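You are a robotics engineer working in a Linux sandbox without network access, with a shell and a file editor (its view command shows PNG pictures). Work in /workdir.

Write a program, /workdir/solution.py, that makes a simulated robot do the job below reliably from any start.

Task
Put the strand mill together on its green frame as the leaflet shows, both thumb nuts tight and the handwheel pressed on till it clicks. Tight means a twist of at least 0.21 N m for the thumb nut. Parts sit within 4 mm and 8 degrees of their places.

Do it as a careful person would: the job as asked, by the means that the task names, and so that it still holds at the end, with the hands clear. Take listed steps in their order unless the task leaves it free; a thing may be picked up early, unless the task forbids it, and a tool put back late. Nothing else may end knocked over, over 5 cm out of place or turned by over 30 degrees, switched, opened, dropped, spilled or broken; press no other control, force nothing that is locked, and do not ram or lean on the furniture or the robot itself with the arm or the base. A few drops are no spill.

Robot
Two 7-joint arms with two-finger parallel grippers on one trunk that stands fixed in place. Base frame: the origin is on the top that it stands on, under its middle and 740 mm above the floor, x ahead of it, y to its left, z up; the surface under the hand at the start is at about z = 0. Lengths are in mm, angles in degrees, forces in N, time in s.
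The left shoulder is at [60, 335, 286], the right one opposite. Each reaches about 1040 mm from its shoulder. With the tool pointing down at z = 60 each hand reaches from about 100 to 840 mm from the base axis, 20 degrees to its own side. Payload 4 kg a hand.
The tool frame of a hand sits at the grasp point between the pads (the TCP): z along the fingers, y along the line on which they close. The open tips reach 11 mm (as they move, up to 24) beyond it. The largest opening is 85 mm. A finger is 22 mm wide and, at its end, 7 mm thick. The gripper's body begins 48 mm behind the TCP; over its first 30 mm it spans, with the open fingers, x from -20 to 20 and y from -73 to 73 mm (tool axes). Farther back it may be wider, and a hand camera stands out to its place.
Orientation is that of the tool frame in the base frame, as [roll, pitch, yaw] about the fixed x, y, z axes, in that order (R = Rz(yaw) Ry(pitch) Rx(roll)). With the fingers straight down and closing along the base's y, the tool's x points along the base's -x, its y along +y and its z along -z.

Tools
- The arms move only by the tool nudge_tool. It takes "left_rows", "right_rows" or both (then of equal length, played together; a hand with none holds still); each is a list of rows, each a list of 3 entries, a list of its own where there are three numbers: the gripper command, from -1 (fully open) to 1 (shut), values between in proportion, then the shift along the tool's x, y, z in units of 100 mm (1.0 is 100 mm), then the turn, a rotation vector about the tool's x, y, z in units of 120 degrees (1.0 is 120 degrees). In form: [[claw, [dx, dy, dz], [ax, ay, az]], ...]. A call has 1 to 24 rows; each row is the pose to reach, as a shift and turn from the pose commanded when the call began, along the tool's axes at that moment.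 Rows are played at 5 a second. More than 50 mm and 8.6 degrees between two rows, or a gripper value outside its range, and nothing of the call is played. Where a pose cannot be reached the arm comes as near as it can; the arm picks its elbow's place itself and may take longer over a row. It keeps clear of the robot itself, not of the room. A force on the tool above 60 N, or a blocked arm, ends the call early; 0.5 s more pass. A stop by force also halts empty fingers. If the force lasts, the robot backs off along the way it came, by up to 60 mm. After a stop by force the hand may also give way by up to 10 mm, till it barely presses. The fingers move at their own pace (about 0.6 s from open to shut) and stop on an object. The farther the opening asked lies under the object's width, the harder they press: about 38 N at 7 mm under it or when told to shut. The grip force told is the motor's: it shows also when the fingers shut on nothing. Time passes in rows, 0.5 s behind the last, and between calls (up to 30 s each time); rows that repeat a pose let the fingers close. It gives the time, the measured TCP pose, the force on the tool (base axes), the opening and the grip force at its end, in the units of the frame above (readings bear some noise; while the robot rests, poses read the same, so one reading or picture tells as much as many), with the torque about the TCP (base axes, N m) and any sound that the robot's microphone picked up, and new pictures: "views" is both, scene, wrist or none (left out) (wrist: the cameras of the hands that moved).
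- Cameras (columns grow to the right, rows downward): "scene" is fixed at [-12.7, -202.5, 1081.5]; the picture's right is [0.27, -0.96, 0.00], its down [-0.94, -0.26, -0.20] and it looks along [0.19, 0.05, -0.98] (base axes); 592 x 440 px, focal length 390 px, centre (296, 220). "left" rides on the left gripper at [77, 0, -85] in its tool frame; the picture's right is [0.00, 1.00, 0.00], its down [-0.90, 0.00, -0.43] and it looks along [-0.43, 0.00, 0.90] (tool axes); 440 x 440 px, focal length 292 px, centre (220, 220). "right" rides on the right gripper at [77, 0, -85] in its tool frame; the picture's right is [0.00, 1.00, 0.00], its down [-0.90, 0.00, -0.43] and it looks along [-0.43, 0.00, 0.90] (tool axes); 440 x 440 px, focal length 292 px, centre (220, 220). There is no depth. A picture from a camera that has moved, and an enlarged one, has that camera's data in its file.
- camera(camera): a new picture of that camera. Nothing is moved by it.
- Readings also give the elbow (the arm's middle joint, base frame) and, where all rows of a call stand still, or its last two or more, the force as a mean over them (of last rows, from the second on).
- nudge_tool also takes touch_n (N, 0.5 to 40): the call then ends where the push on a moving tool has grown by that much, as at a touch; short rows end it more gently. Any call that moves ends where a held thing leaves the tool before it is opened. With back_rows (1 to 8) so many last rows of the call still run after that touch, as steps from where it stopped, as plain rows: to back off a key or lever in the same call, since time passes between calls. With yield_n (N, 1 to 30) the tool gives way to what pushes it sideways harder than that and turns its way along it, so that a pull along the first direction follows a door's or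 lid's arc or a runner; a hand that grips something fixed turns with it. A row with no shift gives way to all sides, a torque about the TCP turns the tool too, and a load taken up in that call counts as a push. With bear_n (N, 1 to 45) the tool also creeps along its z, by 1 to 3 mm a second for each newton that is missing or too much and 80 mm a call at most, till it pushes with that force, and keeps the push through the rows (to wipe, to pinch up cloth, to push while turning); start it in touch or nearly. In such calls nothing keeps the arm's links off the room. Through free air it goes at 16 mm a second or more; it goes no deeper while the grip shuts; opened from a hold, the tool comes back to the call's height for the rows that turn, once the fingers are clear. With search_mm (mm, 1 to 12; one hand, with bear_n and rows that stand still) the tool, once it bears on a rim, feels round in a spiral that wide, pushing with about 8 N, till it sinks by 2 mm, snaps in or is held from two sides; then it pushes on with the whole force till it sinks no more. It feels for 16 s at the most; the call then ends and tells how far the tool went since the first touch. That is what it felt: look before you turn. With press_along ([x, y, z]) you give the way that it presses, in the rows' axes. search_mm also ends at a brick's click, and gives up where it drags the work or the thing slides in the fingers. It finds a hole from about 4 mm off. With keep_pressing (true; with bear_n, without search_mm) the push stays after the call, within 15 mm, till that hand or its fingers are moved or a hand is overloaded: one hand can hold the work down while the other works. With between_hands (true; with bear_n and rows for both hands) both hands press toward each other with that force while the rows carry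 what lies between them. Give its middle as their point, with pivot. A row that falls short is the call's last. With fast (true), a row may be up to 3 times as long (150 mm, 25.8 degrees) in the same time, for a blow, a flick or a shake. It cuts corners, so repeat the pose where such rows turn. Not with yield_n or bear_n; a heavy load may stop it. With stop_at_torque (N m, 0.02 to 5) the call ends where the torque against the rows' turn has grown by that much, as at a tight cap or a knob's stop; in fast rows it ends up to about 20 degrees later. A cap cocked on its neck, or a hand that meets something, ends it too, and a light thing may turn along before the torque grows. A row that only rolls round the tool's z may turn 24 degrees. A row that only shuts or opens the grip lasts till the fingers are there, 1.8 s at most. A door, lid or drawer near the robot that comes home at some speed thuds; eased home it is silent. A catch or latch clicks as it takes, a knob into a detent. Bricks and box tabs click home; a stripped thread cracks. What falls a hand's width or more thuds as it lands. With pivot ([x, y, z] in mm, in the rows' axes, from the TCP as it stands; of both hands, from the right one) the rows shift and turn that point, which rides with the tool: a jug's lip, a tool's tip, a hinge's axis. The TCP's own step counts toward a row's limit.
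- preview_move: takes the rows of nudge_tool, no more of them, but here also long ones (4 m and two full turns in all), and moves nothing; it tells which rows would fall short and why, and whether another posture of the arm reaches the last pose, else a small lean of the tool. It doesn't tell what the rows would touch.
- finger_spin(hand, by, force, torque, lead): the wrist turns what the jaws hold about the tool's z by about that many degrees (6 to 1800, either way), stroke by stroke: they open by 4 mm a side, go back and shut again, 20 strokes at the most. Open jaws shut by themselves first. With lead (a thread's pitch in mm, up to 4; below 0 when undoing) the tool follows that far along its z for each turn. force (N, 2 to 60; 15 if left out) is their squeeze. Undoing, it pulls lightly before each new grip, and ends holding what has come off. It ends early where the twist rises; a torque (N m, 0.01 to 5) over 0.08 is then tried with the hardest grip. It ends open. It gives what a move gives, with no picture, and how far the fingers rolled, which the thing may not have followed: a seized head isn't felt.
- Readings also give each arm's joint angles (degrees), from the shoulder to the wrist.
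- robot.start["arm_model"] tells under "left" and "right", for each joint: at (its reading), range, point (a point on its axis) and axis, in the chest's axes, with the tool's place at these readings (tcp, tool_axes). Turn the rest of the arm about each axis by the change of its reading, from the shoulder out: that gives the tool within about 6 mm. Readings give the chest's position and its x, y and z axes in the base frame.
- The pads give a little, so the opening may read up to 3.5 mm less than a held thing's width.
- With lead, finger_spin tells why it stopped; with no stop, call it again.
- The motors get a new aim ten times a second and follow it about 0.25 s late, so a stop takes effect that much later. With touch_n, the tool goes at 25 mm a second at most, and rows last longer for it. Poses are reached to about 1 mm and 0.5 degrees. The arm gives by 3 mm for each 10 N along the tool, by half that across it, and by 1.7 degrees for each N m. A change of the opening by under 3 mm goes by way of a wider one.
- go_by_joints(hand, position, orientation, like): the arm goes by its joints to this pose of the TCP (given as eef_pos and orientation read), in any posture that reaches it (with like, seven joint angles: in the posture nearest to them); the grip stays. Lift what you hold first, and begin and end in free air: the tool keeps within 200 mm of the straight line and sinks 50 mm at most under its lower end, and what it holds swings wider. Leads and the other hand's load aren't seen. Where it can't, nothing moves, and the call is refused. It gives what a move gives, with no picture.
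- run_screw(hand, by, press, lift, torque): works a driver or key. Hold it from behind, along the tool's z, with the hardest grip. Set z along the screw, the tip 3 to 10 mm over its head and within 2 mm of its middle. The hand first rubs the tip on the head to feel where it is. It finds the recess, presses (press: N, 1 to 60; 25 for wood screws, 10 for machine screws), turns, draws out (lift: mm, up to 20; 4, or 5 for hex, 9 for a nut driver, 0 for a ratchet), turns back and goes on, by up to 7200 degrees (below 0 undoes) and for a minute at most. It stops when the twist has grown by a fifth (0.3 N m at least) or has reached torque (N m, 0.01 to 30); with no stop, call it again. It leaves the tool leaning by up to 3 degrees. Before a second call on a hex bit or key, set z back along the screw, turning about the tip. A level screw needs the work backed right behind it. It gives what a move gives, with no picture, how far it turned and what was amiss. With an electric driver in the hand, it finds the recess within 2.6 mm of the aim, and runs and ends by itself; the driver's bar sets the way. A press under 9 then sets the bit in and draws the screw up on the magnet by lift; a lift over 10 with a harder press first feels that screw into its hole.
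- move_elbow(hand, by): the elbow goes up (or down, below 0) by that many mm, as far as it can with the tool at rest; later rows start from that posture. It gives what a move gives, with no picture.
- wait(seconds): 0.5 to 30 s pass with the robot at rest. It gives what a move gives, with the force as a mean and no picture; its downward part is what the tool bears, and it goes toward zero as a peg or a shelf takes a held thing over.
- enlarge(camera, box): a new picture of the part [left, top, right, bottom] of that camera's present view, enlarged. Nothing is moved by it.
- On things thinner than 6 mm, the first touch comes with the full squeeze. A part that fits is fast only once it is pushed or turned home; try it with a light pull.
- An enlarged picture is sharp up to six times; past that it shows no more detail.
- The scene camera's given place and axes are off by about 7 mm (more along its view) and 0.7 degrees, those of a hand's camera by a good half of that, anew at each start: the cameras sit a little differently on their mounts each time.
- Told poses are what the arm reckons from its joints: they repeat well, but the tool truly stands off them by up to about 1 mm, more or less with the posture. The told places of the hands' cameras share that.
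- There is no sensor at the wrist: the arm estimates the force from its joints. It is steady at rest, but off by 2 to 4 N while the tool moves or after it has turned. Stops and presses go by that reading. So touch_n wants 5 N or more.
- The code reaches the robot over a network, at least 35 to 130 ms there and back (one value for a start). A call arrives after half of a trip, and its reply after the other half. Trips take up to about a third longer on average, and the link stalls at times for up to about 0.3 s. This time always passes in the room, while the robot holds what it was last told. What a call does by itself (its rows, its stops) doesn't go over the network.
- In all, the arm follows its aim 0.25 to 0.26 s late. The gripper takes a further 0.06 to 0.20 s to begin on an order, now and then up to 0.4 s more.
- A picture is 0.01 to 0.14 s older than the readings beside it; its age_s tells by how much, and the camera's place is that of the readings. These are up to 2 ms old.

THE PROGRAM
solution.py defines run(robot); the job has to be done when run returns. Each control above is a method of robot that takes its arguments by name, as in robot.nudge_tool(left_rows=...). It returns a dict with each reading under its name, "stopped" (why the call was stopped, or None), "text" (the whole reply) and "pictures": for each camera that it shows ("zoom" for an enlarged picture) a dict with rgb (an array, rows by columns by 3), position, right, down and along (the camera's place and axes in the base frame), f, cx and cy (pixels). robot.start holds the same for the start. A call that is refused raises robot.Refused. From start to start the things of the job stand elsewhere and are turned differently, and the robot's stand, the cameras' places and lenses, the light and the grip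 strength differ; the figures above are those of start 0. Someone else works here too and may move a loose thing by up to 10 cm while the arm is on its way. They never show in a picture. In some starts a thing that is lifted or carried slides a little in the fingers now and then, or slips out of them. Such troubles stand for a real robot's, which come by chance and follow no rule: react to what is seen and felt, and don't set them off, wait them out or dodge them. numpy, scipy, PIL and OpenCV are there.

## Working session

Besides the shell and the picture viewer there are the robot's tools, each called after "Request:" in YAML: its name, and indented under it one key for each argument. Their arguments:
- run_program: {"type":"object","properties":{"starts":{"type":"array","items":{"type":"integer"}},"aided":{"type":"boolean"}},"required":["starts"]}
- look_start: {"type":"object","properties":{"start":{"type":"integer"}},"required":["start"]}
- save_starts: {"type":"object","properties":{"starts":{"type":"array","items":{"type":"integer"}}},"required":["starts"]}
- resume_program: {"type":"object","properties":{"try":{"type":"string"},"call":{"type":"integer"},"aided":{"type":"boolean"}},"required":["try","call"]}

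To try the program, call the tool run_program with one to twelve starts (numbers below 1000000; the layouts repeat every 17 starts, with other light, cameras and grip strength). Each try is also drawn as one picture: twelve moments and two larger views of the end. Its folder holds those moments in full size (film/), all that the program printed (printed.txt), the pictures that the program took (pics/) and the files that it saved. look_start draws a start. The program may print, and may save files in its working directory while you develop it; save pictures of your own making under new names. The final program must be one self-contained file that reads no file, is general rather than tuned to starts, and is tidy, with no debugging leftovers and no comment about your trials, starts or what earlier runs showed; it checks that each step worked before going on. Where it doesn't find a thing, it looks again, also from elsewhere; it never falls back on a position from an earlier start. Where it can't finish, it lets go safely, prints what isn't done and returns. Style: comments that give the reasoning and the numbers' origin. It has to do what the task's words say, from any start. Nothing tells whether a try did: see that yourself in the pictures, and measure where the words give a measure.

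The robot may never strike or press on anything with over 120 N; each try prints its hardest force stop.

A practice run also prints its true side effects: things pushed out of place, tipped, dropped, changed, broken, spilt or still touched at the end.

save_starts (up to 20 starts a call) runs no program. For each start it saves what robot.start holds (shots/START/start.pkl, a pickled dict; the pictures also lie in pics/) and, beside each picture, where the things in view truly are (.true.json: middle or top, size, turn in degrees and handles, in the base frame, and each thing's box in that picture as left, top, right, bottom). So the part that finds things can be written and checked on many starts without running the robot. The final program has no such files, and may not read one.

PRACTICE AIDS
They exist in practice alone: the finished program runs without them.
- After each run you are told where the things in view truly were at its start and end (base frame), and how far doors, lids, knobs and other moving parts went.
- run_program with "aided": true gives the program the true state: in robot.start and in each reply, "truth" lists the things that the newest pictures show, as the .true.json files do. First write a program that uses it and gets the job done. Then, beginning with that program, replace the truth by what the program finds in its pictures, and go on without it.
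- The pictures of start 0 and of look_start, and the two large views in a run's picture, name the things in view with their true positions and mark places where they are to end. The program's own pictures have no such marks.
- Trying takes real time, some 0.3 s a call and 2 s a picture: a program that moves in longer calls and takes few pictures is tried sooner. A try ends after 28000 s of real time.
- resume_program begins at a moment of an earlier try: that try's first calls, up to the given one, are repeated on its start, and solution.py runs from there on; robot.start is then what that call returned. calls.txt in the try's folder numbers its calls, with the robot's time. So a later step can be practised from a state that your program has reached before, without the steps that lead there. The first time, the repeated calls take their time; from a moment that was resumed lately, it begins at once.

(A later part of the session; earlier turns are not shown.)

```bash
cd /workdir && cat src/40_arm.py
```

```text
# ---------------------------------------------------------------------------
# The arms.
# ---------------------------------------------------------------------------

class Trouble(Exception):
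    """A step did not go as planned; it may be tried again."""


def unless(stopped):
    """Go on, unless a move was stopped."""
    if stopped:
        raise Trouble(stopped)


FULL_OPENING = 85.0
PARKED = np.array([-60.0, 5, 0, 92, 0, 83, 0])      # hand 350 mm up, out to the arm's own side
LINK_RADIUS = 50.0
CAMERA = shift(77, 0, -85) @ turn(Z, 90) @ turn(X, -25.5)     # where a hand's camera is meant to sit, in tool axes
# The robot's mast: foot, neck, bracket and the pole that leans back by 10 degrees.
MAST = [rod((0, 0, 0), (0, 0, 52), 53), cuboid((-38, 38), (-36, 36), (50, 115)),
        cuboid((-145, 60), (-28, 28), (108, 142)), rod((-15, 0, 140), (-165, 0, 1000), 22)]


def tip_reach(width):
    """How far the fingertips reach beyond the TCP: they swing on 57 mm links, from 11 to 24 mm."""
    return np.sqrt(57.0 ** 2 - (width / 2 - 6) ** 2) - 32.9


@functools.lru_cache(None)
def hand_solids(width):
    """The gripper with its camera at this opening, in tool axes."""
    tip, inner = tip_reach(width), width / 2
    solids = [cuboid((-13, 13), (-22, 22), (-70, -47)), cuboid((-13, 13), (-44, 44), (-100, -62)),
              rod((0, 0, -97), (0, 0, -200), 41), cuboid((-59, -33), (-20, 20), (-123, -79)),
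              Solid((15, 18, 14), shift(85, 0, -99) @ turn(Y, -26)), cuboid((35, 85), (-45, 45), (-162, -112))]
    for side in (-1, 1):
        solids += [cuboid((-11, 11), (side * inner, side * (inner + 7.5)), (tip - 38, tip)),
                   cuboid((-8, 8), (side * (inner + 7), side * (inner + 13.5)), (tip - 38, tip - 5)),
                   cuboid((-19.5, 19.5), (side * 7, side * 20), (-88, -57))]
        knuckle, elbow = (0, side * (inner + 8), tip - 36), (0, side * (inner + 31), tip - 46)
        for a, b, half_x in (((0, side * 13, -77), knuckle, 17), (knuckle, elbow, 13), (elbow, (0, side * 65, tip - 92), 13)):
            a, b = np.array(a), np.array(b)
            solids.append(Solid((half_x, 7, np.linalg.norm(b - a) / 2 + 6), pose_of((a + b) / 2, axes_along(b - a, X))))
    return solids


@functools.lru_cache(None)
def hand_skin(width):
    """Points on the hand; close enough near the fingers that no 8 mm post slips between them."""
    return np.vstack([s.skin(8.0 if s.pose[2, 3] > -75 else 20.0) for s in hand_solids(width)])


def pointing_down(yaw):
    """Tool axes with the fingers straight down and the camera out towards this heading."""
    return axes_along(-Z, spin(Z, yaw) @ X)


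class Chain:
    """The kinematics of one arm, from the robot's own arm model wound back to zero readings."""

    def __init__(self, model, chest):
        pose, points, axes = chest, [], []
        for axis, point, reading in zip(model["axis"], np.array(model["point"]), model["at"]):
            axis = unit(np.array(axis))
            points.append(apply(pose, point))
            axes.append(pose[:3, :3] @ axis)
            pose = pose @ pose_of(point) @ turn(axis, -reading) @ pose_of(-point)
        self.points, self.axes = np.array(points), np.array(axes)
        self.tool = pose @ pose_of(model["tcp"], Rotation.from_matrix(np.transpose(model["tool_axes"])).as_matrix())
        self.low, self.high = np.transpose(model["range"])
        self.shoulder = np.r_[self.points[0, :2], self.points[1, 2]]

    def forward(self, joints):
        """For each row of joint angles: the joints' points and axes, and the tool's pose."""
        joints = np.atleast_2d(joints)
        poses, points, axes = np.tile(np.eye(4), (len(joints), 1, 1)), [], []
        for point, axis, angles in zip(self.points, self.axes, joints.T):
            points.append(poses[:, :3, :3] @ point + poses[:, :3, 3])
            axes.append(poses[:, :3, :3] @ axis)
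            poses[:, :3, :3] = poses[:, :3, :3] @ spin(axis, angles)
            poses[:, :3, 3] = points[-1] - poses[:, :3, :3] @ point
        return np.stack(points, 1), np.stack(axes, 1), poses @ self.tool

    def follow(self, joints, target):
        """The nearest postures that put the tool at the target, and which of them got there."""
        for _ in range(4):
            points, axes, tool = self.forward(joints)
            # 300 mm of shift weigh as much as a radian of turn.
            miss = np.hstack([(target[:3, 3] - tool[:, :3, 3]) / 300,
                              Rotation.from_matrix(target[:3, :3] @ tool[:, :3, :3].swapaxes(1, 2)).as_rotvec()])
            rates = np.concatenate([np.cross(axes, tool[:, None, :3, 3] - points) / 300, axes], 2)
            step = rates @ np.linalg.solve(rates.swapaxes(1, 2) @ rates + 1e-4 * np.eye(6), miss[..., None])
            joints = joints + np.degrees(step[..., 0])
        return joints, np.linalg.norm(miss, axis=1) < 1 / 300

    def spare(self, joints):
        """Degrees left to the nearer end of each joint."""
        return np.minimum(joints - self.low, self.high - joints)

    def postures(self, target):
        """Elbow-up postures for a tool pose, with the elbow swung to either side and the wrist either way over."""
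        upper, fore, hand = np.diff(np.r_[self.points[[1, 3, 5], 2], self.tool[2, 3]])
        wrist = target[:3, 3] - hand * target[:3, 2] - self.shoulder
        span = np.linalg.norm(wrist)
        if not 235 < span < upper + fore - 12:    # the elbow folds to 145 degrees, and is kept bent by 20
            return np.zeros((0, 7))
        axes = axes_along(wrist, Z)
        lift = np.degrees(np.arccos((upper ** 2 + span ** 2 - fore ** 2) / (2 * upper * span)))
        elbow = spin(Z, np.arange(-48, 49, 12)) @ spin(Y, lift) @ Z @ axes.T

        def bearings(v):
            return np.degrees(np.arctan2(v[:, 1], v[:, 0])), np.degrees(np.arccos(np.clip(v[:, 2], -1, 1)))

        q1, q2 = bearings(elbow)
        arm = spin(Z, q1) @ spin(Y, q2)
        q3, q4 = bearings(np.einsum("nij,ni->nj", arm, (wrist - upper * elbow) / fore))
        rest = (arm @ spin(Z, q3) @ spin(Y, q4)).swapaxes(1, 2) @ target[:3, :3] @ self.tool[:3, :3].T
        q5, q6 = bearings(rest[:, :, 2])
        joints = np.column_stack([q1, q2, q3, q4, q5, q6, bearings(rest[:, 2] * [-1, 1, 1])[0]])
        back = np.abs(q3) > 90      # an elbow behind the shoulder is reached by leaning back, not by turning round
        joints[back] = joints[back] * [1, -1, 1, 1, 1, 1, 1] + [180, 0, 180, 0, 0, 0, 0]
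        joints = np.vstack([joints, joints * [1, 1, 1, 1, 1, -1, 1] + [0, 0, 0, 0, 180, 0, 180]])
        joints, there = self.follow((joints * np.sign(self.axes.sum(1)) + 180) % 360 - 180, target)
        return joints[there & (self.spare(joints).min(1) > 2)]

    def links(self, joints):
        """Points along the middle of the arm, from half way up the upper arm to the hand's root."""
        shoulder, elbow, wrist, flange = self.forward(joints)[0][0, [1, 3, 5, 6]]
        return np.vstack([np.linspace((shoulder + elbow) / 2, elbow, 5), np.linspace(elbow, wrist, 8),
                          np.linspace(wrist, (wrist + 2 * flange) / 3, 4)])


class Arm:
    """One arm with its gripper and camera. Poses given to it are those of the tool in the base frame."""

    def __init__(self, robot, name, readings):
        self.robot, self.name, self.readings = robot, name, readings
        chest = pose_of(readings["chest position"], Rotation.from_matrix(np.transpose(readings["chest axes"])).as_matrix())
        self.chain = Chain(readings["arm_model"][name], chest)
        self.focal_length, self.picture_size = readings["pictures"][name]["f"], len(readings["pictures"][name]["rgb"])
        self.mount = np.eye(4)      # how the camera truly sits, against what is told
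        self.aim = self.pose        # rows count from the commanded pose, so that is kept track of
        self.hover = self.aim[:3, 3]    # where the last joint move ended, in free air
        self.heard = ""
        self.opening = FULL_OPENING
        self.held = None            # the part in the fingers ...
        self.hold = None            # ... its pose in tool axes ...
        self.pinch = None           # ... and the opening at which the fingers stopped on it

    def read(self, what):
        return np.array(self.readings[f"{self.name}_{what}"], float)

    @property
    def pose(self):
        return pose_of(self.read("eef_pos"), Rotation.from_euler("xyz", self.read("orientation"), degrees=True).as_matrix())

    @property
    def joints(self):
        return self.read("joint angles")

    @property
    def width(self):
        return float(self.read("grip_width"))

    def is_holding(self):
        return self.held is not None and self.width > 5

    def column(self):
        """The arm's fixed foot, up to over the shoulder."""
        return rod(self.chain.shoulder * [1, 1, 0], self.chain.shoulder + 50 * Z, 45)

    def solids(self, joints):
        """The whole arm in a posture: foot, three links and a drum round the hand."""
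        points, _, tool = self.chain.forward(joints)
        points = points[0, [1, 3, 5, 6]]
        links = [rod(a - 40 * unit(b - a), b + 40 * unit(b - a), LINK_RADIUS) for a, b in zip(points, points[1:])]
        return [self.column(), *links, rod((0, 0, 25), (0, 0, -170), 100).at(tool[0])]

    def call(self, control, **arguments):
        """Use one of the robot's controls, and note what it reads and hears. Gives the reply."""
        try:
            reply = getattr(self.robot, control)(**arguments)
        except self.robot.Refused as refusal:
            raise Trouble(f"{control} was refused: {refusal}") from None
        self.readings.update(reply)
        self.heard += str(reply.get("heard", ""))
        return reply

    def play(self, targets, **options):
        """One row for each target pose. Gives the robot's reply."""
        steps = [inverse(self.aim) @ target for target in targets]
        claw = 1 - 2 * self.opening / FULL_OPENING
        rows = [[claw, (step[:3, 3] / 100).tolist(), (rotvec(step) / 120).tolist()] for step in steps]
        reply = self.call("nudge_tool", **{f"{self.name}_rows": rows}, **options)
        self.settle(None if reply["stopped"] or "bear_n" in options else targets[-1])
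        return reply

    def settle(self, target):
        """Reckon the commanded pose, which is not told. Joints that stick leave the measured one up to 1 mm off it."""
        self.aim = self.pose if target is None or gap(self.pose, target)[0] > 1.6 else between(target, self.pose, 0.4)

    def slide(self, target, step=25.0, **options):
        """Go straight to the target by so many mm a row. Gives the reason if it stopped on the way."""
        distance, angle = gap(self.aim, target)
        count = int(np.ceil(max(distance / step, angle / 6, 1)))
        targets = [between(self.aim, target, (k + 1) / count) for k in range(count)]
        for first in range(0, count, 24):
            stopped = self.play(targets[first:first + 24], **options)["stopped"]
            if stopped:
                return stopped
        return None

    def swing(self, joints):
        """Go by the joints to this posture. Gives the reason if it stopped on the way."""
        target = self.chain.forward(joints)[2][0]
        order = {"hand": self.name, "position": target[:3, 3].tolist(), "like": joints.tolist(),
                 "orientation": Rotation.from_matrix(target[:3, :3]).as_euler("xyz", degrees=True).tolist()}
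        try:
            stopped = self.call("go_by_joints", **order)["stopped"]
        except Trouble:
            # No joint move starts with a joint at its end. Rows do, so they make the first third of the way.
            for tool in self.chain.forward(np.linspace(self.joints, joints, 10)[1:4])[2]:
                unless(self.slide(tool))
            stopped = self.call("go_by_joints", **order)["stopped"]
        self.settle(None if stopped else target)
        self.hover = self.aim[:3, 3]
        return stopped

    def push(self, along, force, rows=8, **options):
        """Creep along a direction till the tool presses with this force."""
        self.play([self.aim] * rows, bear_n=force, press_along=(along @ self.aim[:3, :3]).tolist(), **options)

    def withdraw(self):
        """Go back up to where the hand came down from."""
        if self.hover[2] > self.aim[2, 3] + 2:
            self.slide(pose_of(self.hover, self.aim[:3, :3]), 10)

    def has_clicked(self):
        """Whether the handwheel's catch has been heard to snap in, and not to pop out since."""
        return max(self.heard.rfind("snap"), self.heard.rfind("click")) > self.heard.rfind("pop")

    def twirl(self, angle, torque):
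        """Turn a nut between the fingers, which end open. Tells whether it took this torque."""
        limit = {"torque": torque} if torque else {}
        reply = self.call("finger_spin", hand=self.name, by=angle, lead=float(np.sign(angle)) * THREAD_PITCH, **limit)
        self.settle(None)
        self.opening = self.width
        return "torque asked" in (reply["stopped"] or "")

    def open_to(self, width):
        self.opening = float(np.clip(width, 0, FULL_OPENING))
        self.play([self.aim] * 2)

    def look(self, point=None, size=None):
        """A picture by the hand's camera; enlarged to so many mm round a point if one is given."""
        side = self.picture_size
        half = side / 2
        if point is not None:
            local = apply(inverse(self.pose @ CAMERA @ self.mount), point)
            scale = self.focal_length / max(local[2], 30)
            half = np.clip(scale * size / 2, side / 12, half)       # sharp up to six times
        if half < side / 2:
            middle = np.clip(side / 2 + scale * local[:2], half, side - half)
            reply = self.call("enlarge", camera=self.name, box=[int(round(v)) for v in (*(middle - half), *(middle + half))])
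        else:
            reply = self.call("camera", camera=self.name)
        # The camera's place is taken from the tool's, so that what is seen and what is commanded share one error.
        fingers = [s.at(self.pose) for s in hand_solids(round(self.width)) if s.pose[2, 3] > -85]
        return View(reply["pictures"]["zoom" if half < side / 2 else self.name], self.pose @ CAMERA, self.mount, fingers)

    def eyeing(self, point, distance, yaw, lean):
        """The tool pose that has the camera look at a point from this heading, leaning so far from upright."""
        out = spin(Z, yaw) @ X
        along = spin(np.cross(Z, out), lean) @ -Z
        right = pointing_down(yaw)[:, 1]
        return pose_of(point - distance * along, axes_along(along, right)) @ inverse(CAMERA)
```

```bash
cd /workdir && cat src/50_bench.py
```

```text
# ---------------------------------------------------------------------------
# The bench: what stands where, and how the arms get about in it.
# ---------------------------------------------------------------------------

BLOCK_BOARD, ROLLER_BOARD = (190, 200), (200, 220)
TRAVEL_MARGIN = 14.0    # mm kept from everything in joint moves, whose path is known less well
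BEHIND_MAST = cuboid((-400, -80), (-200, 200), (0, 1000))   # kept out of: an arm would have to swing through the mast
# Camera stations as (x, y, lean): the table in front, then from a slant the strip by the mast.
STATIONS = {"left": [(300, 450, 0), (300, 130, 0), (70, 160, 24)], "right": [(300, -400, 0), (300, -110, 0), (70, -160, 24)]}
MORE_STATIONS = {"left": [(430, 330, -12), (100, 540, 24), (200, 200, 20), (420, 60, -12)],
                 "right": [(430, -300, -12), (180, 0, 25), (100, -520, 24), (250, 150, -10)]}


def sway(a, b):
    """How far apart two postures are, in degrees of the shoulder; the wrist's joints move the hand less."""
    return np.abs((a - b) * [1, 1, 1, 1, 0.6, 0.6, 0.3]).max()


def shortest_way(postures, is_clear):
    """The shortest chain of clear moves from the first posture to the second, by way of any of the others; or None."""
    queue, done = [(0.0, [0])], set()
    while queue:
        _, path = heapq.heappop(queue)
        if path[-1] in done or len(path) > 1 and not is_clear(postures[path[-2]], postures[path[-1]]):
            continue
        if path[-1] == 1:
            return [postures[i] for i in path[1:]]
        done.add(path[-1])
        for j in set(range(len(postures))) - done:
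            length = np.linalg.norm(np.diff([postures[i] for i in (*path, j, 1)], axis=0), axis=1).sum()
            heapq.heappush(queue, (length + 10 * len({*path, j, 1}), path + [j]))
    return None


def grope(ends, vias, limits, is_clear):
    """Postures that link two ends through a tight place: trees of short moves grow from both at random till they meet."""
    random, trees = np.random.default_rng(0), [[[end]] for end in ends]
    for _ in range(1500):
        trees.reverse()
        aim = np.clip(random.normal(random.choice(ends + vias), 25), *limits)
        path = min(trees[0], key=lambda path: sway(path[-1], aim))
        new = path[-1] + (aim - path[-1]) * min(1, 12 / sway(path[-1], aim))
        if is_clear(new, path[-1]):
            trees[0].append(path + [new])
            other = min(trees[1], key=lambda path: sway(path[-1], new))
            if is_clear(other[-1], new):
                return path[1:] + [new] + other[1:]
    return []


class Part:
    """One loose or fitted part. Its pose is None while it is lost."""

    def __init__(self, kind):
        self.kind, self.pose, self.fitted = kind, None, False
        self.trail = None   # the point near which it was lost
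        self.misses = 0     # how often it was lost, or looked for in vain
        self.tried = []     # (arm, tool pose) of the carries that were begun but not finished

    def lose(self, near):
        self.pose, self.fitted, self.trail = None, False, near
        self.misses += 1

    @property
    def centre(self):
        return apply(self.pose, self.kind.middle)

    def solids(self):
        return self.kind.shape.at(self.pose)


class Bench:
    def __init__(self, robot):
        readings = dict(robot.start)
        self.arms = [Arm(robot, name, readings) for name in ("left", "right")]
        self.parts = [Part(kind) for kind in KINDS for _ in range(kind.count)]
        self.frame = None
        self.boards, self.cradles, self.clutter = [], [], []
        self.bare = None    # mm of bare wood round each cell of the map
        # Till the leaflet is seen, the whole back of the table counts as taken up to its height.
        self.backdrop = [cuboid((430, 900), (-1500, 1500), (0, 270))]

    def other(self, arm):
        return self.arms[arm is self.arms[0]]

    def lying(self, without=None):
        held = [arm.held for arm in self.arms]
        return [part for part in self.parts if part.pose is not None and part is not without and part not in held]

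    def mill(self, without=None):
        """The solids of the frame and of all parts that are not in a hand."""
        frame = [] if self.frame is None else FRAME.at(self.frame)
        return frame + [solid for part in self.lying(without) for solid in part.solids()]

    def obstacles(self, arm, without=None, more=()):
        """All that an arm must keep off, each grown by how well its place is known."""
        other = self.other(arm)
        robot = [BEHIND_MAST] + [s.grown(4) for s in MAST] + [s.grown(10) for s in (arm.column(), *other.solids(PARKED))]
        things = [cuboid((-500, 1000), (-1500, 1500), (-200, 0)), *self.mill(without), *more]
        return Obstacles(robot + [s.grown(1.5) for s in things] + [s.grown(2) for s in self.boards + self.cradles] +
                         [s.grown(8) for s in self.backdrop + self.clutter])

    # -- getting about ------------------------------------------------------

    def clearance(self, arm, joints, obstacles):
        tool = arm.chain.forward(joints)[2][0]
        points = hand_skin(round(arm.width))
        if arm.held:
            points = np.vstack([points, apply(arm.hold, arm.held.kind.skin)])
        return min(obstacles.clearance(apply(tool, points)), self.link_clearance(arm, joints, obstacles))

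    @staticmethod
    def link_clearance(arm, joints, obstacles):
        return obstacles.clearance(arm.chain.links(joints), 2 * LINK_RADIUS) - LINK_RADIUS

    def route(self, arm, goal):
        """Postures that lead to the goal in straight joint moves clear of everything, or None."""
        obstacles, chain, ends = self.obstacles(arm), arm.chain, [arm.joints, goal]
        rooms = [self.clearance(arm, end, obstacles) - 1 for end in ends]

        def is_clear(a, b):
            # An end may be closer to things than the margin; the way must then draw off from there.
            return all(self.clearance(arm, joints, obstacles)
                       > min(TRAVEL_MARGIN, *[room + 0.8 * sway(joints, end) for room, end in zip(rooms, ends)])
                       for joints in np.linspace(a, b, int(sway(a, b) / 2.5) + 3))

        # Mostly it is enough to rise at either end, and to pass through a posture high over the table.
        vias = [np.array([q1, 10, 0, 82, 0, 88, end[6]]) for q1 in (-50, -15, 20, 55) for end in ends]
        for end, height in itertools.product(ends, (70, 140, 210)):
            joints, there = chain.follow(end[None], shift(z=height) @ chain.forward(end)[2][0])
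            vias += list(joints[there & (chain.spare(joints).min(1) > 2)])
        return (shortest_way(ends + vias, is_clear)
                or shortest_way(ends + grope(ends, vias, (chain.low + 5, chain.high - 5), is_clear), is_clear))

    def travel(self, arm, goal):
        """Bring an arm to a posture, with the other one parked."""
        if goal is not PARKED:
            self.park(self.other(arm))
        way = self.route(arm, goal)
        if way is None:
            raise Trouble(f"the {arm.name} arm has no clear way")
        while way:
            # The robot takes a joint move only if the tool stays near the straight line; so halve long ones.
            tools = arm.chain.forward(np.linspace(arm.joints, way[0], 9))[2][:, :3, 3]
            if (np.linalg.norm(tools - np.linspace(tools[0], tools[-1], 9), axis=1).max() > 120
                    or tools[:, 2].min() < tools[[0, -1], 2].min() - 30):
                way.insert(0, (arm.joints + way[0]) / 2)
                continue
            stopped = arm.swing(way.pop(0))
            if stopped:
                raise Trouble(stopped)

    def park(self, arm):
        if gap(arm.pose, arm.chain.forward(PARKED)[2][0])[0] > 10:
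            self.travel(arm, PARKED)

    def park_both(self):
        for arm in self.arms:
            self.park(arm)

    def posture_for(self, arm, poses, obstacles):
        """The easiest posture for the first of these poses from which straight moves lead through the rest.

        Gives (strain, joints), or None. Straight moves fall short at a joint's end and go astray
        where the wrist or the elbow is stretched out, so these count as strain.
        """
        chain = arm.chain
        joints = chain.postures(poses[-1])
        strain = np.zeros(len(joints))
        way = [poses[-1]]
        for a, b in zip(poses[::-1], poses[-2::-1]):
            count = int(gap(a, b)[0] / 60) + 1
            way += [between(a, b, (k + 1) / count) for k in range(count)]
        for pose in way:
            if not len(joints):
                return None
            joints, there = chain.follow(joints, pose)
            spare = chain.spare(joints)
            strain = np.maximum(strain, np.maximum(0, [15, 15, 15, 8, 25, 15, 30] - spare).sum(1)
                                + np.maximum(0, [45, 15] - np.abs(joints[:, [3, 5]])).sum(1))
            keep = there & (spare > [5, 5, 5, 2, 8, 4, 8]).all(1) & (joints[:, 3] > 20)
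            joints, strain = joints[keep], strain[keep]
        if not len(joints):
            return None
        elbows = chain.forward(joints)[0][:, 3, 2]
        strain += (elbows.max() - elbows) / 10 + np.maximum(0, np.abs(joints[:, 4]) - 90) / 6
        for k in np.argsort(strain + np.abs(joints - arm.joints).max(1) / 40):
            if min(self.link_clearance(arm, q, obstacles) for q in (joints[k], chain.follow(joints[[k]], poses[-1])[0][0])) > 0:
                return strain[k], joints[k]
        return None

    def view_from(self, arm, poses):
        """Bring the open hand to the first of these poses that it can take. Tells whether it did."""
        obstacles = self.obstacles(arm)
        if arm.opening < FULL_OPENING:
            arm.open_to(FULL_OPENING)
        for pose in poses:
            posture = self.posture_for(arm, [pose], obstacles)
            if posture and obstacles.clearance(apply(pose, hand_skin(round(arm.width)))) > TRAVEL_MARGIN:
                try:
                    self.travel(arm, posture[1])
                    return True
                except Trouble as trouble:
                    print(f"looking from elsewhere: {trouble}")
        return False

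    # -- finding things -----------------------------------------------------

    def overview(self, arm, station):
        """A wide picture from 560 mm over a station, or None if the arm cannot go there."""
        x, y, lean = station
        if not self.view_from(arm, [arm.eyeing(np.array([x, y, 0.0]), 560, yaw, lean) for yaw in (0, -30, 30)]):
            return None
        return self.wide_view(arm)

    def wide_view(self, arm):
        view = arm.look()
        view.covers += MAST + arm.solids(arm.joints)[:2] + self.other(arm).solids(PARKED)
        return view

    def survey(self):
        """Find the frame, the leaflet and the boards, true up the cameras, then find the parts."""
        for arm in self.arms:
            arm.slide(shift(z=max(0, 380 - arm.aim[2, 3])) @ arm.aim)
        self.park_both()
        views = []
        for stations in (STATIONS, MORE_STATIONS):
            views += [(arm, self.overview(arm, station)) for arm in self.arms for station in stations[arm.name]]
            views = [(arm, view) for arm, view in views if view]
            self.frame = Map([view for _, view in views], BOARD_TOP).find_frame()
            if self.frame is not None:
                break
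        else:
            raise Trouble("the green frame was not found")
        leaflet = Map([view for _, view in views], 0).find_leaflet(self.frame)
        if leaflet is not None:
            # A tent card, 420 wide, 193 deep and 265 high; the wall is right behind it.
            self.backdrop = [Solid((45, 214, 141), leaflet @ turn(Y, 20) @ shift(45, 0, 141)),
                             cuboid((96, 193), (-214, 214), (0, 265)).at(leaflet),
                             cuboid((leaflet[0, 3] + 193, 1200), (-1500, 1500), (0, 1500))]
        self.calibrate()
        for arm, view in views:
            view.pose = view.told @ arm.mount
        views = [view for _, view in views]
        table = Map(views, BOARD_TOP)
        self.boards = [Solid((*np.divide(size, 2) + 1, BOARD_TOP - 0.5), table.find_board(size, self.frame[:3, 3] + aside * Y))
                       for size, aside in ((BLOCK_BOARD, 250), (ROLLER_BOARD, -250))]
        self.find_parts()
        self.note_cradles()
        self.note_clutter(Map(views, 0))

    def calibrate(self):
        """Each hand looks at the frame from all sides, steeply and at a slant; a wrong mount shows as a disagreement."""
        middle, frames = self.frame[:3, 3] + 45 * Z, []
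        for arm in self.arms[::-1]:
            out, views = heading(middle - arm.chain.shoulder), []
            for yaw, lean in ((-140, 35), (-90, -10), (-40, 45), (0, 5), (40, 45), (90, -10), (140, 35)):
                if self.view_from(arm, [arm.eyeing(middle, 320, out + share * yaw, 25 + slant * (lean - 25))
                                        for share in (1, 0.7) for slant in (1, 0.6, 0, -0.6)]):
                    views.append(arm.look(middle, 270))
            frame, arm.mount = fit_mount(self.frame, views)
            frames += [frame] * (len(views) > 2)
            trace("mount", arm.name, arm.mount, frame, [share_seen(FRAME, fit(FRAME, frame, [view], 1, (1, 1, 1, .1, .1, .1)), view) for view in views])
        if not frames:
            raise Trouble("no hand gets a close view of the frame")
        mean = between(frames[0], frames[-1], 0.5)
        self.frame = pose_of(mean[:3, 3] * [1, 1, 0], axes_along(Z, mean[:3, 0]))

    def lost(self):
        return [part for part in self.parts if part.pose is None]

    def handiest(self, point):
        """Both arms, first the one that suits a point better. An arm works most freely 430 mm from its shoulder."""
        return sorted(self.arms, key=lambda arm: abs(np.linalg.norm((point - arm.chain.shoulder)[:2]) - 430))

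    def find_parts(self):
        """Look where parts were lost, then from station after station, till none is missing."""
        trails = [part.trail for part in self.lost() if part.trail is not None]
        visits = [(self.handiest(trail)[0], (*trail[:2], lean)) for lean in (0, 20) for trail in trails]
        visits += [(arm, station) for stations in (STATIONS, MORE_STATIONS) for arm in self.arms for station in stations[arm.name]]
        for arm, station in visits:
            if self.lost() and (view := self.overview(arm, station)):
                self.search(arm, view)
        for part in self.lost():
            part.misses += 1

    def search(self, arm, view):
        """Enlarge each patch of the view that is neither table nor a known thing, and name it if it is a part."""
        classes = colour_classes(view)
        rows, columns = np.indices(view.rgb.shape[:2])
        ground = view.on_plane(np.dstack([columns, rows]), BOARD_TOP)
        table = np.zeros(rows.shape, np.uint8)
        wood = cv2.findNonZero(cv2.erode(classes["wood"].astype(np.uint8), np.ones((7, 7))))
        if wood is None:
            return
        cv2.fillConvexPoly(table, cv2.convexHull(wood), 1)
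        # Parts are laid out within an arm's length of the frame; steeper than 40 degrees, they show well.
        open_ = (table > 0) & ~(classes["wood"] | classes["green"]) & ~silhouette(view, view.covers + self.backdrop[:2], 3)
        open_ &= ~silhouette(view, [solid for solid in FRAME.at(self.frame) if solid.is_round], 1)
        tried = []
        while self.lost():
            mask = open_ & ~silhouette(view, [solid for part in self.lying() for solid in part.solids()], 4)
            mask = cv2.morphologyEx(mask.astype(np.uint8), cv2.MORPH_CLOSE, np.ones((3, 3)))
            count, labels = cv2.connectedComponents(cv2.morphologyEx(mask, cv2.MORPH_OPEN, np.ones((3, 3))))
            for label in range(1, count):
                centre, sides, _ = cv2.minAreaRect(ground[labels == label][:, :2].astype(np.float32))
                point, length = np.array([*centre, BOARD_TOP]), max(sides)
                kinds = [kind for kind in KINDS if any(part.kind is kind for part in self.lost())
                         and kind.radius * 0.9 < length < 2 * kind.radius + 70 and min(sides) > 11
                         and np.any([classes[name][labels == label] for name in kind.colours], 0).mean() > 0.35]
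                if (not kinds or any(np.linalg.norm(point - old) < 6 for old in tried)
                        or angle_between(view.eye - point, Z) > 38 or np.linalg.norm(point - self.frame[:3, 3]) > 560):
                    continue
                tried.append(point)
                size = max(length, 2 * max(kind.radius for kind in kinds)) + 45
                close = arm.look(point, size)
                close.covers = view.covers
                misses = max(part.misses for part in self.lost() if part.kind in kinds)
                found = identify(close, point, 0.8 * BOARD_TOP, kinds, max(20, length / 3), self.mill(), misses)
                trace("search", point, sides, [k.name for k in kinds], found and (found[0].name, found[1]), view=close, found=found)
                if found and all(np.linalg.norm(part.centre - apply(found[1], found[0].middle)) > 14 for part in self.lying()):
                    next(part for part in self.lost() if part.kind is found[0]).pose = found[0].tidied(found[1])
                    break
            else:
                return

    def review(self, arm, view):
        """Check in a wide view that the loose parts still lie where they did, and look for any that do not."""
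        classes, hidden = colour_classes(view), silhouette(view, view.covers, 3)
        for part in self.lying():
            if not part.fitted and view.shows(apply(part.pose, part.kind.skin), self.mill(part)).mean() > 0.7:
                inside = silhouette(view, part.solids()) & ~hidden
                if inside.any() and (classes["wood"] | classes["green"])[inside].mean() > 0.7:
                    trace("gone", part.kind.name, part.pose, view=view, found=(part.kind, part.pose))
                    part.lose(part.centre)
        self.search(arm, view)

    def close_ups(self, part, count):
        """Bring a camera near a part so many times, from sides at least 25 degrees apart. Yields the arm each time.

        For a part that has just been fitted, the place from which the hand has risen serves first.
        """
        centre, used = part.centre, []
        for arm in sorted(self.handiest(centre), key=lambda arm: np.linalg.norm(arm.pose[:3, 3] - centre) > 200):
            if part.fitted and np.linalg.norm(arm.pose[:3, 3] - centre) < 200:
                arm.open_to(FULL_OPENING)
                used.append((arm.pose @ CAMERA)[:3, 2])
                yield arm
            out = heading(centre - arm.chain.shoulder)
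            poses = [arm.eyeing(centre, distance + 2 * part.kind.radius, out + yaw, lean) for distance in (190, 260, 340)
                     for yaw in (0, -45, 45, -90, 90, 135, -135) for lean in (20, -10, 5, 32, -22)]
            while len(used) < count and self.view_from(
                    arm, [pose for pose in poses if all(angle_between((pose @ CAMERA)[:3, 2], old) > 25 for old in used)]):
                used.append((arm.pose @ CAMERA)[:3, 2])
                yield arm

    def inspect(self, part):
        """Measure a loose part closely, in two views if it can be made out in as many."""
        kind, centre, finds = part.kind, part.centre, []
        for count, arm in enumerate(self.close_ups(part, 4)):
            if count == 0:
                self.review(arm, self.wide_view(arm))
                if part.pose is None or np.linalg.norm(part.centre - centre) > 20:
                    raise Trouble(f"the {kind.name} no longer lies where it did")
            view, others = arm.look(centre, 2 * kind.radius + 50), self.mill(part)
            found = identify(view, centre, apply(part.pose, kind.skin)[:, 2].min(), [kind], 20, others, part.misses)
            trace("inspect", kind.name, part.pose, found and found[1], view=view, found=found, others=others)
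            finds += [(found[1], view)] if found else []
            if len(finds) == 2:
                break
        if not finds:
            part.lose(centre)
            raise Trouble(f"the {kind.name} cannot be made out where it lay")
        if gap(kind.nearest_twin(finds[-1][0], finds[0][0]), finds[0][0])[1] > 15:
            finds = [max(finds, key=lambda find: share_seen(kind.shape, *find, others))]
        part.pose = kind.tidied(triangulate(kind, *zip(*finds)))
        # The height is known better than it can be seen where the part rests on the table or on a board.
        lowest = apply(part.pose, kind.skin)[:, 2].min()
        for level in (0, BOARD_TOP):
            if abs(lowest - level) < 3:
                part.pose = shift(z=level - lowest) @ part.pose
        trace("inspected", part.pose, lowest)

    def note_cradles(self):
        """The rollers and the wheel come in low wooden cradles, which hardly show against the board."""
        for part in self.lying():
            under = pose_of(part.pose[:3, 3] * [1, 1, 0], axes_along(Z, np.cross(part.pose[:3, 1], Z)))
            if part.kind in (SILVER, WHITE):
                self.cradles += [cuboid((-13, 13), (y - 7, y + 7), (0, 34)).at(under) for y in (-70, 70)]
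            elif part.kind is WHEEL:
                self.cradles.append(cuboid((-23, 23), (-15, 15), (0, 21)).at(under))

    def note_clutter(self, table):
        """Box in whatever else stands on the table, and note where the wood is bare."""
        wood = (table.share["wood"] > 0.5).astype(np.uint8)
        top = np.zeros_like(wood)
        labels = cv2.connectedComponents(cv2.erode(wood, np.ones((7, 7))))[1]
        largest = labels == np.bincount(labels[labels > 0]).argmax()
        cv2.fillConvexPoly(top, cv2.convexHull(cv2.findNonZero(largest.astype(np.uint8))), 1)
        foreign = sum(table.share[name] for name in ("red", "brass", "black", "pale")) > 0.7
        count, labels = cv2.connectedComponents((foreign & (top > 0)).astype(np.uint8))
        known = Obstacles(self.mill() + self.backdrop[:2] + MAST + [arm.column() for arm in self.arms])
        for label in range(1, count):
            cells = Map.GRID[labels == label]
            if len(cells) > 50 and min(known.clearance(cells[::3] + height * Z) for height in (10, 35)) > 5:
                centre, sides, yaw = cv2.minAreaRect(cells[:, :2].astype(np.float32))
                # Coloured things here are low; a large white one is another leaflet.
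                tall = len(cells) > 500 and (table.share["pale"] + table.share["black"])[labels == label].mean() > 0.5
                self.clutter.append(Solid((sides[0] / 2, sides[1] / 2, 270 if tall else 50), pose_of((*centre, 0), spin(Z, yaw))))
                trace("clutter", centre, sides, tall)
        self.bare = cv2.distanceTransform(top, cv2.DIST_L2, 3) * Map.CELL
```

```bash
cd /workdir && cat src/60_grips.py
```

```text
# ---------------------------------------------------------------------------
# Choosing grips. One grip has to suit both where a part lies and where it goes.
# ---------------------------------------------------------------------------

Grip = collections.namedtuple("Grip", "cost tool width")            # tool: its pose in the part's axes
Plan = collections.namedtuple("Plan", "arm part grip opening way")  # way: the part's poses on the way in
MAX_LEAN = 61.0     # beyond it the back of the hand comes down to the table
HOVER = 100.0       # mm over a grip, where joint moves begin and end
RELEASE_GAP = 4.0   # mm by which each pad draws back to let go


@functools.lru_cache(None)
def grips_of(kind):
    """Every pinch, with the camera to either side, from every 5 degrees round it and to every depth.

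    A leaning hand reaches a low part only with the corners of its 22 mm pads, so each shallow grip also comes shifted aside.
    """
    reaches = [(side * (11 - max(bite, 3)), bite) for bite in kind.bites for side in ((0, -1, 1) if 0 < bite < 6 else (0,))]
    grips, (best_point, _, best_width) = [], kind.pinches[0]
    for (point, closing, width), side, angle in itertools.product(kind.pinches, (1, -1), range(0, 360, 5)):
        z = spin(closing, angle) @ axes_along(closing, np.eye(3)[np.abs(closing).argmin()])[:, 0]
        pinch = pose_of(point, np.column_stack([np.cross(side * closing, z), side * closing, z]))
        for aside, bite in reaches:
            # Shallow grips hold less, and a part held off its middle, by its ends or by corners swivels more easily.
            cost = ((kind.bites[0] - bite) / 3 + np.linalg.norm(np.subtract(point, best_point)) / 6
                    + (width > best_width + 20) + abs(aside) / 6)
            grips.append(Grip(cost, pinch @ shift(aside, 0, bite - tip_reach(width)), width))
    return grips


def lean_of(tool):
    return np.degrees(np.arccos(np.clip(-tool[..., 2, 2], -1, 1)))


def backed_off(tool, by):
    """The tool raised by so much, as steeply as can be without moving along the line on which it closes."""
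    return pose_of(by * axes_along(tool[:3, 1], Z)[:, 0]) @ tool


def sweep(poses, step):
    """Poses at most a step apart along straight moves through these."""
    counts = [int(gap(a, b)[0] / step) + 1 for a, b in zip(poses, poses[1:])]
    return [between(a, b, k / count) for a, b, count in zip(poses, poses[1:], counts) for k in range(count)] + poses[-1:]


def hand_fits(obstacles, tools, width, room=0):
    return all(obstacles.clearance(apply(tool, hand_skin(round(width))), room + 1.0) > room for tool in tools)


class Planner:
    """Plans the carrying of one part, among the other things as they now stand."""

    def __init__(self, bench, part):
        self.bench, self.part, self.kind = bench, part, part.kind
        self.around = {arm: bench.obstacles(arm, without=part) for arm in bench.arms}
        self.grips = grips_of(self.kind)
        self.tools = np.array([grip.tool for grip in self.grips])
        corners = np.array(list(itertools.product((-11, 11), (-0.5, 0.5), [1])))
        self.tips = np.vstack([apply(grip.tool, corners * [1, grip.width, tip_reach(grip.width)]) for grip in self.grips])
        self.known = {}

    def taking(self, arm, tool, width):
        """(cost, opening) for coming down on a part with the tool at this pose, or None."""
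        way = sweep([tool, backed_off(tool, HOVER)], 12)
        if hand_fits(self.around[arm], way, width):
            # The wider the fingers come down, the less it matters if the part is a little off.
            for cost, spare in enumerate((9.0, 6.0, 3.5)):
                opening = min(width + 2 * spare, FULL_OPENING)
                if hand_fits(self.around[arm], way, opening):
                    posture = self.bench.posture_for(arm, [way[-1], tool], self.around[arm])
                    room = self.around[arm].clearance(apply(way[-1], hand_skin(round(opening))))
                    return posture and (cost + posture[0] / 8 + (30 - room) / 15 + self.distrust(arm, tool), opening)
        return None

    def leaving(self, arm, tools, width):
        """The cost of taking the tool in through these poses and opening it there, or None."""
        room = 3 * (self.kind is WHEEL)     # it is pushed on farther, by the roller's end play
        if not all(hand_fits(self.around[arm], tools[-1:], width + 2 * spare, room) for spare in (0, RELEASE_GAP)):
            return None
        posture = (hand_fits(self.around[arm], sweep(tools[::-1], 12), width + 2 * RELEASE_GAP)
                   and self.bench.posture_for(arm, tools, self.around[arm]))
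        return (posture[0] / 8 + self.distrust(arm, tools[-1]),) if posture else None

    def distrust(self, arm, tool):
        """A cost for repeating what has ended in a setback with this part."""
        return sum((1 + (arm is other)) * np.less(gap(tool, pose), (30, 18)).all() for other, pose in self.part.tried)

    def recall(self, check, *arguments):
        """A check's result, worked out only once for the same arguments."""
        key = check.__name__, *[(np.round(a, 2) + 0.0).tobytes() if np.ndim(a) else a for a in arguments]
            self.known[key] = check(*arguments)

    def leans(self, pose):
        """How far the tool leans in each grip of the part at this pose; endless where a fingertip has no room."""
        room = self.around[self.bench.arms[0]].room(apply(pose, self.tips), 1.0).reshape(len(self.grips), -1).min(1)
        return np.where(room > 0, lean_of(pose @ self.tools), np.inf)

    def carry(self, pose, ways, lean):
        """The best plan to take the part from this pose and bring it in by one of the ways, or None."""
        first, last = self.recall(self.leans, pose), np.array([self.recall(self.leans, way[-1]) for _, way in ways])
        costs = np.add.outer([cost for cost, _ in ways], [grip.cost for grip in self.grips]) + first / 15 + last / 8
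        options = np.argwhere((first < MAX_LEAN) & (last < lean + 0.5))
        best, best_cost, takes = None, np.inf, {}
        for (w, g), arm in itertools.product(options[np.argsort(costs[tuple(options.T)])], self.bench.arms):
            cost, grip, way = costs[w, g], self.grips[g], ways[w][1]
            if cost >= best_cost:
                break
            if (g, arm) not in takes:
                takes[g, arm] = self.recall(self.taking, arm, pose @ grip.tool, grip.width)
            if (take := takes[g, arm]) and cost + take[0] < best_cost:
                leave = self.recall(self.leaving, arm, [step @ grip.tool for step in way], grip.width)
                if leave and cost + take[0] + leave[0] < best_cost:
                    best, best_cost = Plan(arm, self.part, grip, take[1], way), cost + take[0] + leave[0]
        return best

    def free_spots(self):
        """Points on the table or a board with room for the part and the hand, well apart, the best first."""
        bench, radius = self.bench, self.kind.radius
        spots = Map.GRID[::4, ::4][bench.bare[::4, ::4] > radius + 60]
        # A spot is either wholly on a board or clear of it.
        flat = Obstacles([Solid(board.half + [0, 0, 500], board.pose) for board in bench.boards]).distances(spots).min(0)
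        spots = (spots + np.outer(flat < 0, BOARD_TOP * Z))[np.abs(flat) > radius + 6]
        # The mill is kept clear with the room that the wheel and its hand need on the right.
        busy = [cuboid((-65, 65), (-150, 105), (0, 130)).at(bench.frame), *bench.mill(self.part), *bench.cradles,
                *[s.grown(45) for s in MAST + [arm.column() for arm in bench.arms] + bench.backdrop + bench.clutter]]
        room = Obstacles(busy).distances(spots + 10 * Z).min(0) - radius
        stretch = sum(np.maximum(0, np.abs(np.linalg.norm((spots - arm.chain.shoulder)[:, :2], axis=1) - 460) - 180)
                      for arm in bench.arms)
        chosen = []
        for k in np.argsort(stretch / 8 + np.linalg.norm(spots - bench.frame[:3, 3], axis=1) / 20 - np.minimum(room, 40)):
            if room[k] > 15 and all(np.linalg.norm(spots[k] - spot) > 70 for spot in chosen):
                chosen.append(spots[k])
        return chosen[:8]

    def ways_down(self, spot, rest):
        """The ways to set the part down on a spot in this rest, turned every 30 degrees."""
        kind = self.kind
        height = -((kind.skin - kind.middle) @ rest[2]).min()
        twins = kind.twins if kind.axis is None else [turn(kind.axis, roll) for roll in range(0, 360, 30)]
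        # Twins that differ only by a turn about the upright are among those turns already.
        twins = {tuple(np.round(rest[2] @ twin[:3, :3], 2)): twin for twin in twins}.values()
        poses = [pose_of(spot + height * Z - axes @ kind.middle, axes) @ twin
                 for axes in spin(Z, np.arange(0, 360, 30)) @ rest for twin in twins]
        return [(0, [shift(z=HOVER) @ pose, pose]) for pose in poses]

    def way_aside(self, arm):
        """A way to set the part down just as this arm now holds it, or None."""
        grip = inverse(arm.hold)
        for spot in self.free_spots():
            ways = [way for rest in self.kind.flat_rests() for _, way in self.ways_down(spot, rest)]
            for way in sorted(ways, key=lambda way: lean_of(way[-1] @ grip)):
                tools = [step @ grip for step in way]
                if lean_of(tools[-1]) < MAX_LEAN and not self.distrust(arm, tools[-1]) and self.leaving(arm, tools, arm.pinch):
                    self.part.tried.append((arm, tools[-1]))
                    return way
        return None

    def set_downs(self, pose, spot, rest):
        """Plans to take the part from this pose to a rest on a spot, each turned another way, the best first."""
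        ways = self.ways_down(spot, rest)
        while ways and (plan := self.carry(pose, ways, MAX_LEAN)):
            yield plan
            ways = [(cost, way) for cost, way in ways if gap(self.kind.nearest_twin(way[-1], plan.way[-1]), plan.way[-1])[1] > 1]

    def leads_on(self, pose, spot, seat):
        """Whether the part gets from this pose to its seat, if need be by tipping it over on the spot first."""
        kind, left = self.kind, self.kind.tip_over(pose, seat.place)
        nearer = [rest for rest in kind.flat_rests() if kind.tip_over(rest, seat.place) < left - 20]
        return (self.carry(pose, seat.ways(self.bench.frame), seat.lean) is not None
                or any(self.leads_on(plan.way[-1], spot, seat) for rest in nearer for plan in self.set_downs(pose, spot, rest)))

    def stopover(self, seat):
        """A plan to set the part down, lying as nearly right as can be, where it gets on to its seat; or None."""
        rests = sorted(self.kind.flat_rests(), key=lambda rest: self.kind.tip_over(rest, seat.place))
        first = None
        for rest, spot in itertools.product(rests, self.free_spots()):
            for plan in self.set_downs(self.part.pose, spot, rest):
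                if self.leads_on(plan.way[-1], spot, seat):
                    return plan
                first = first or plan
        return first
```

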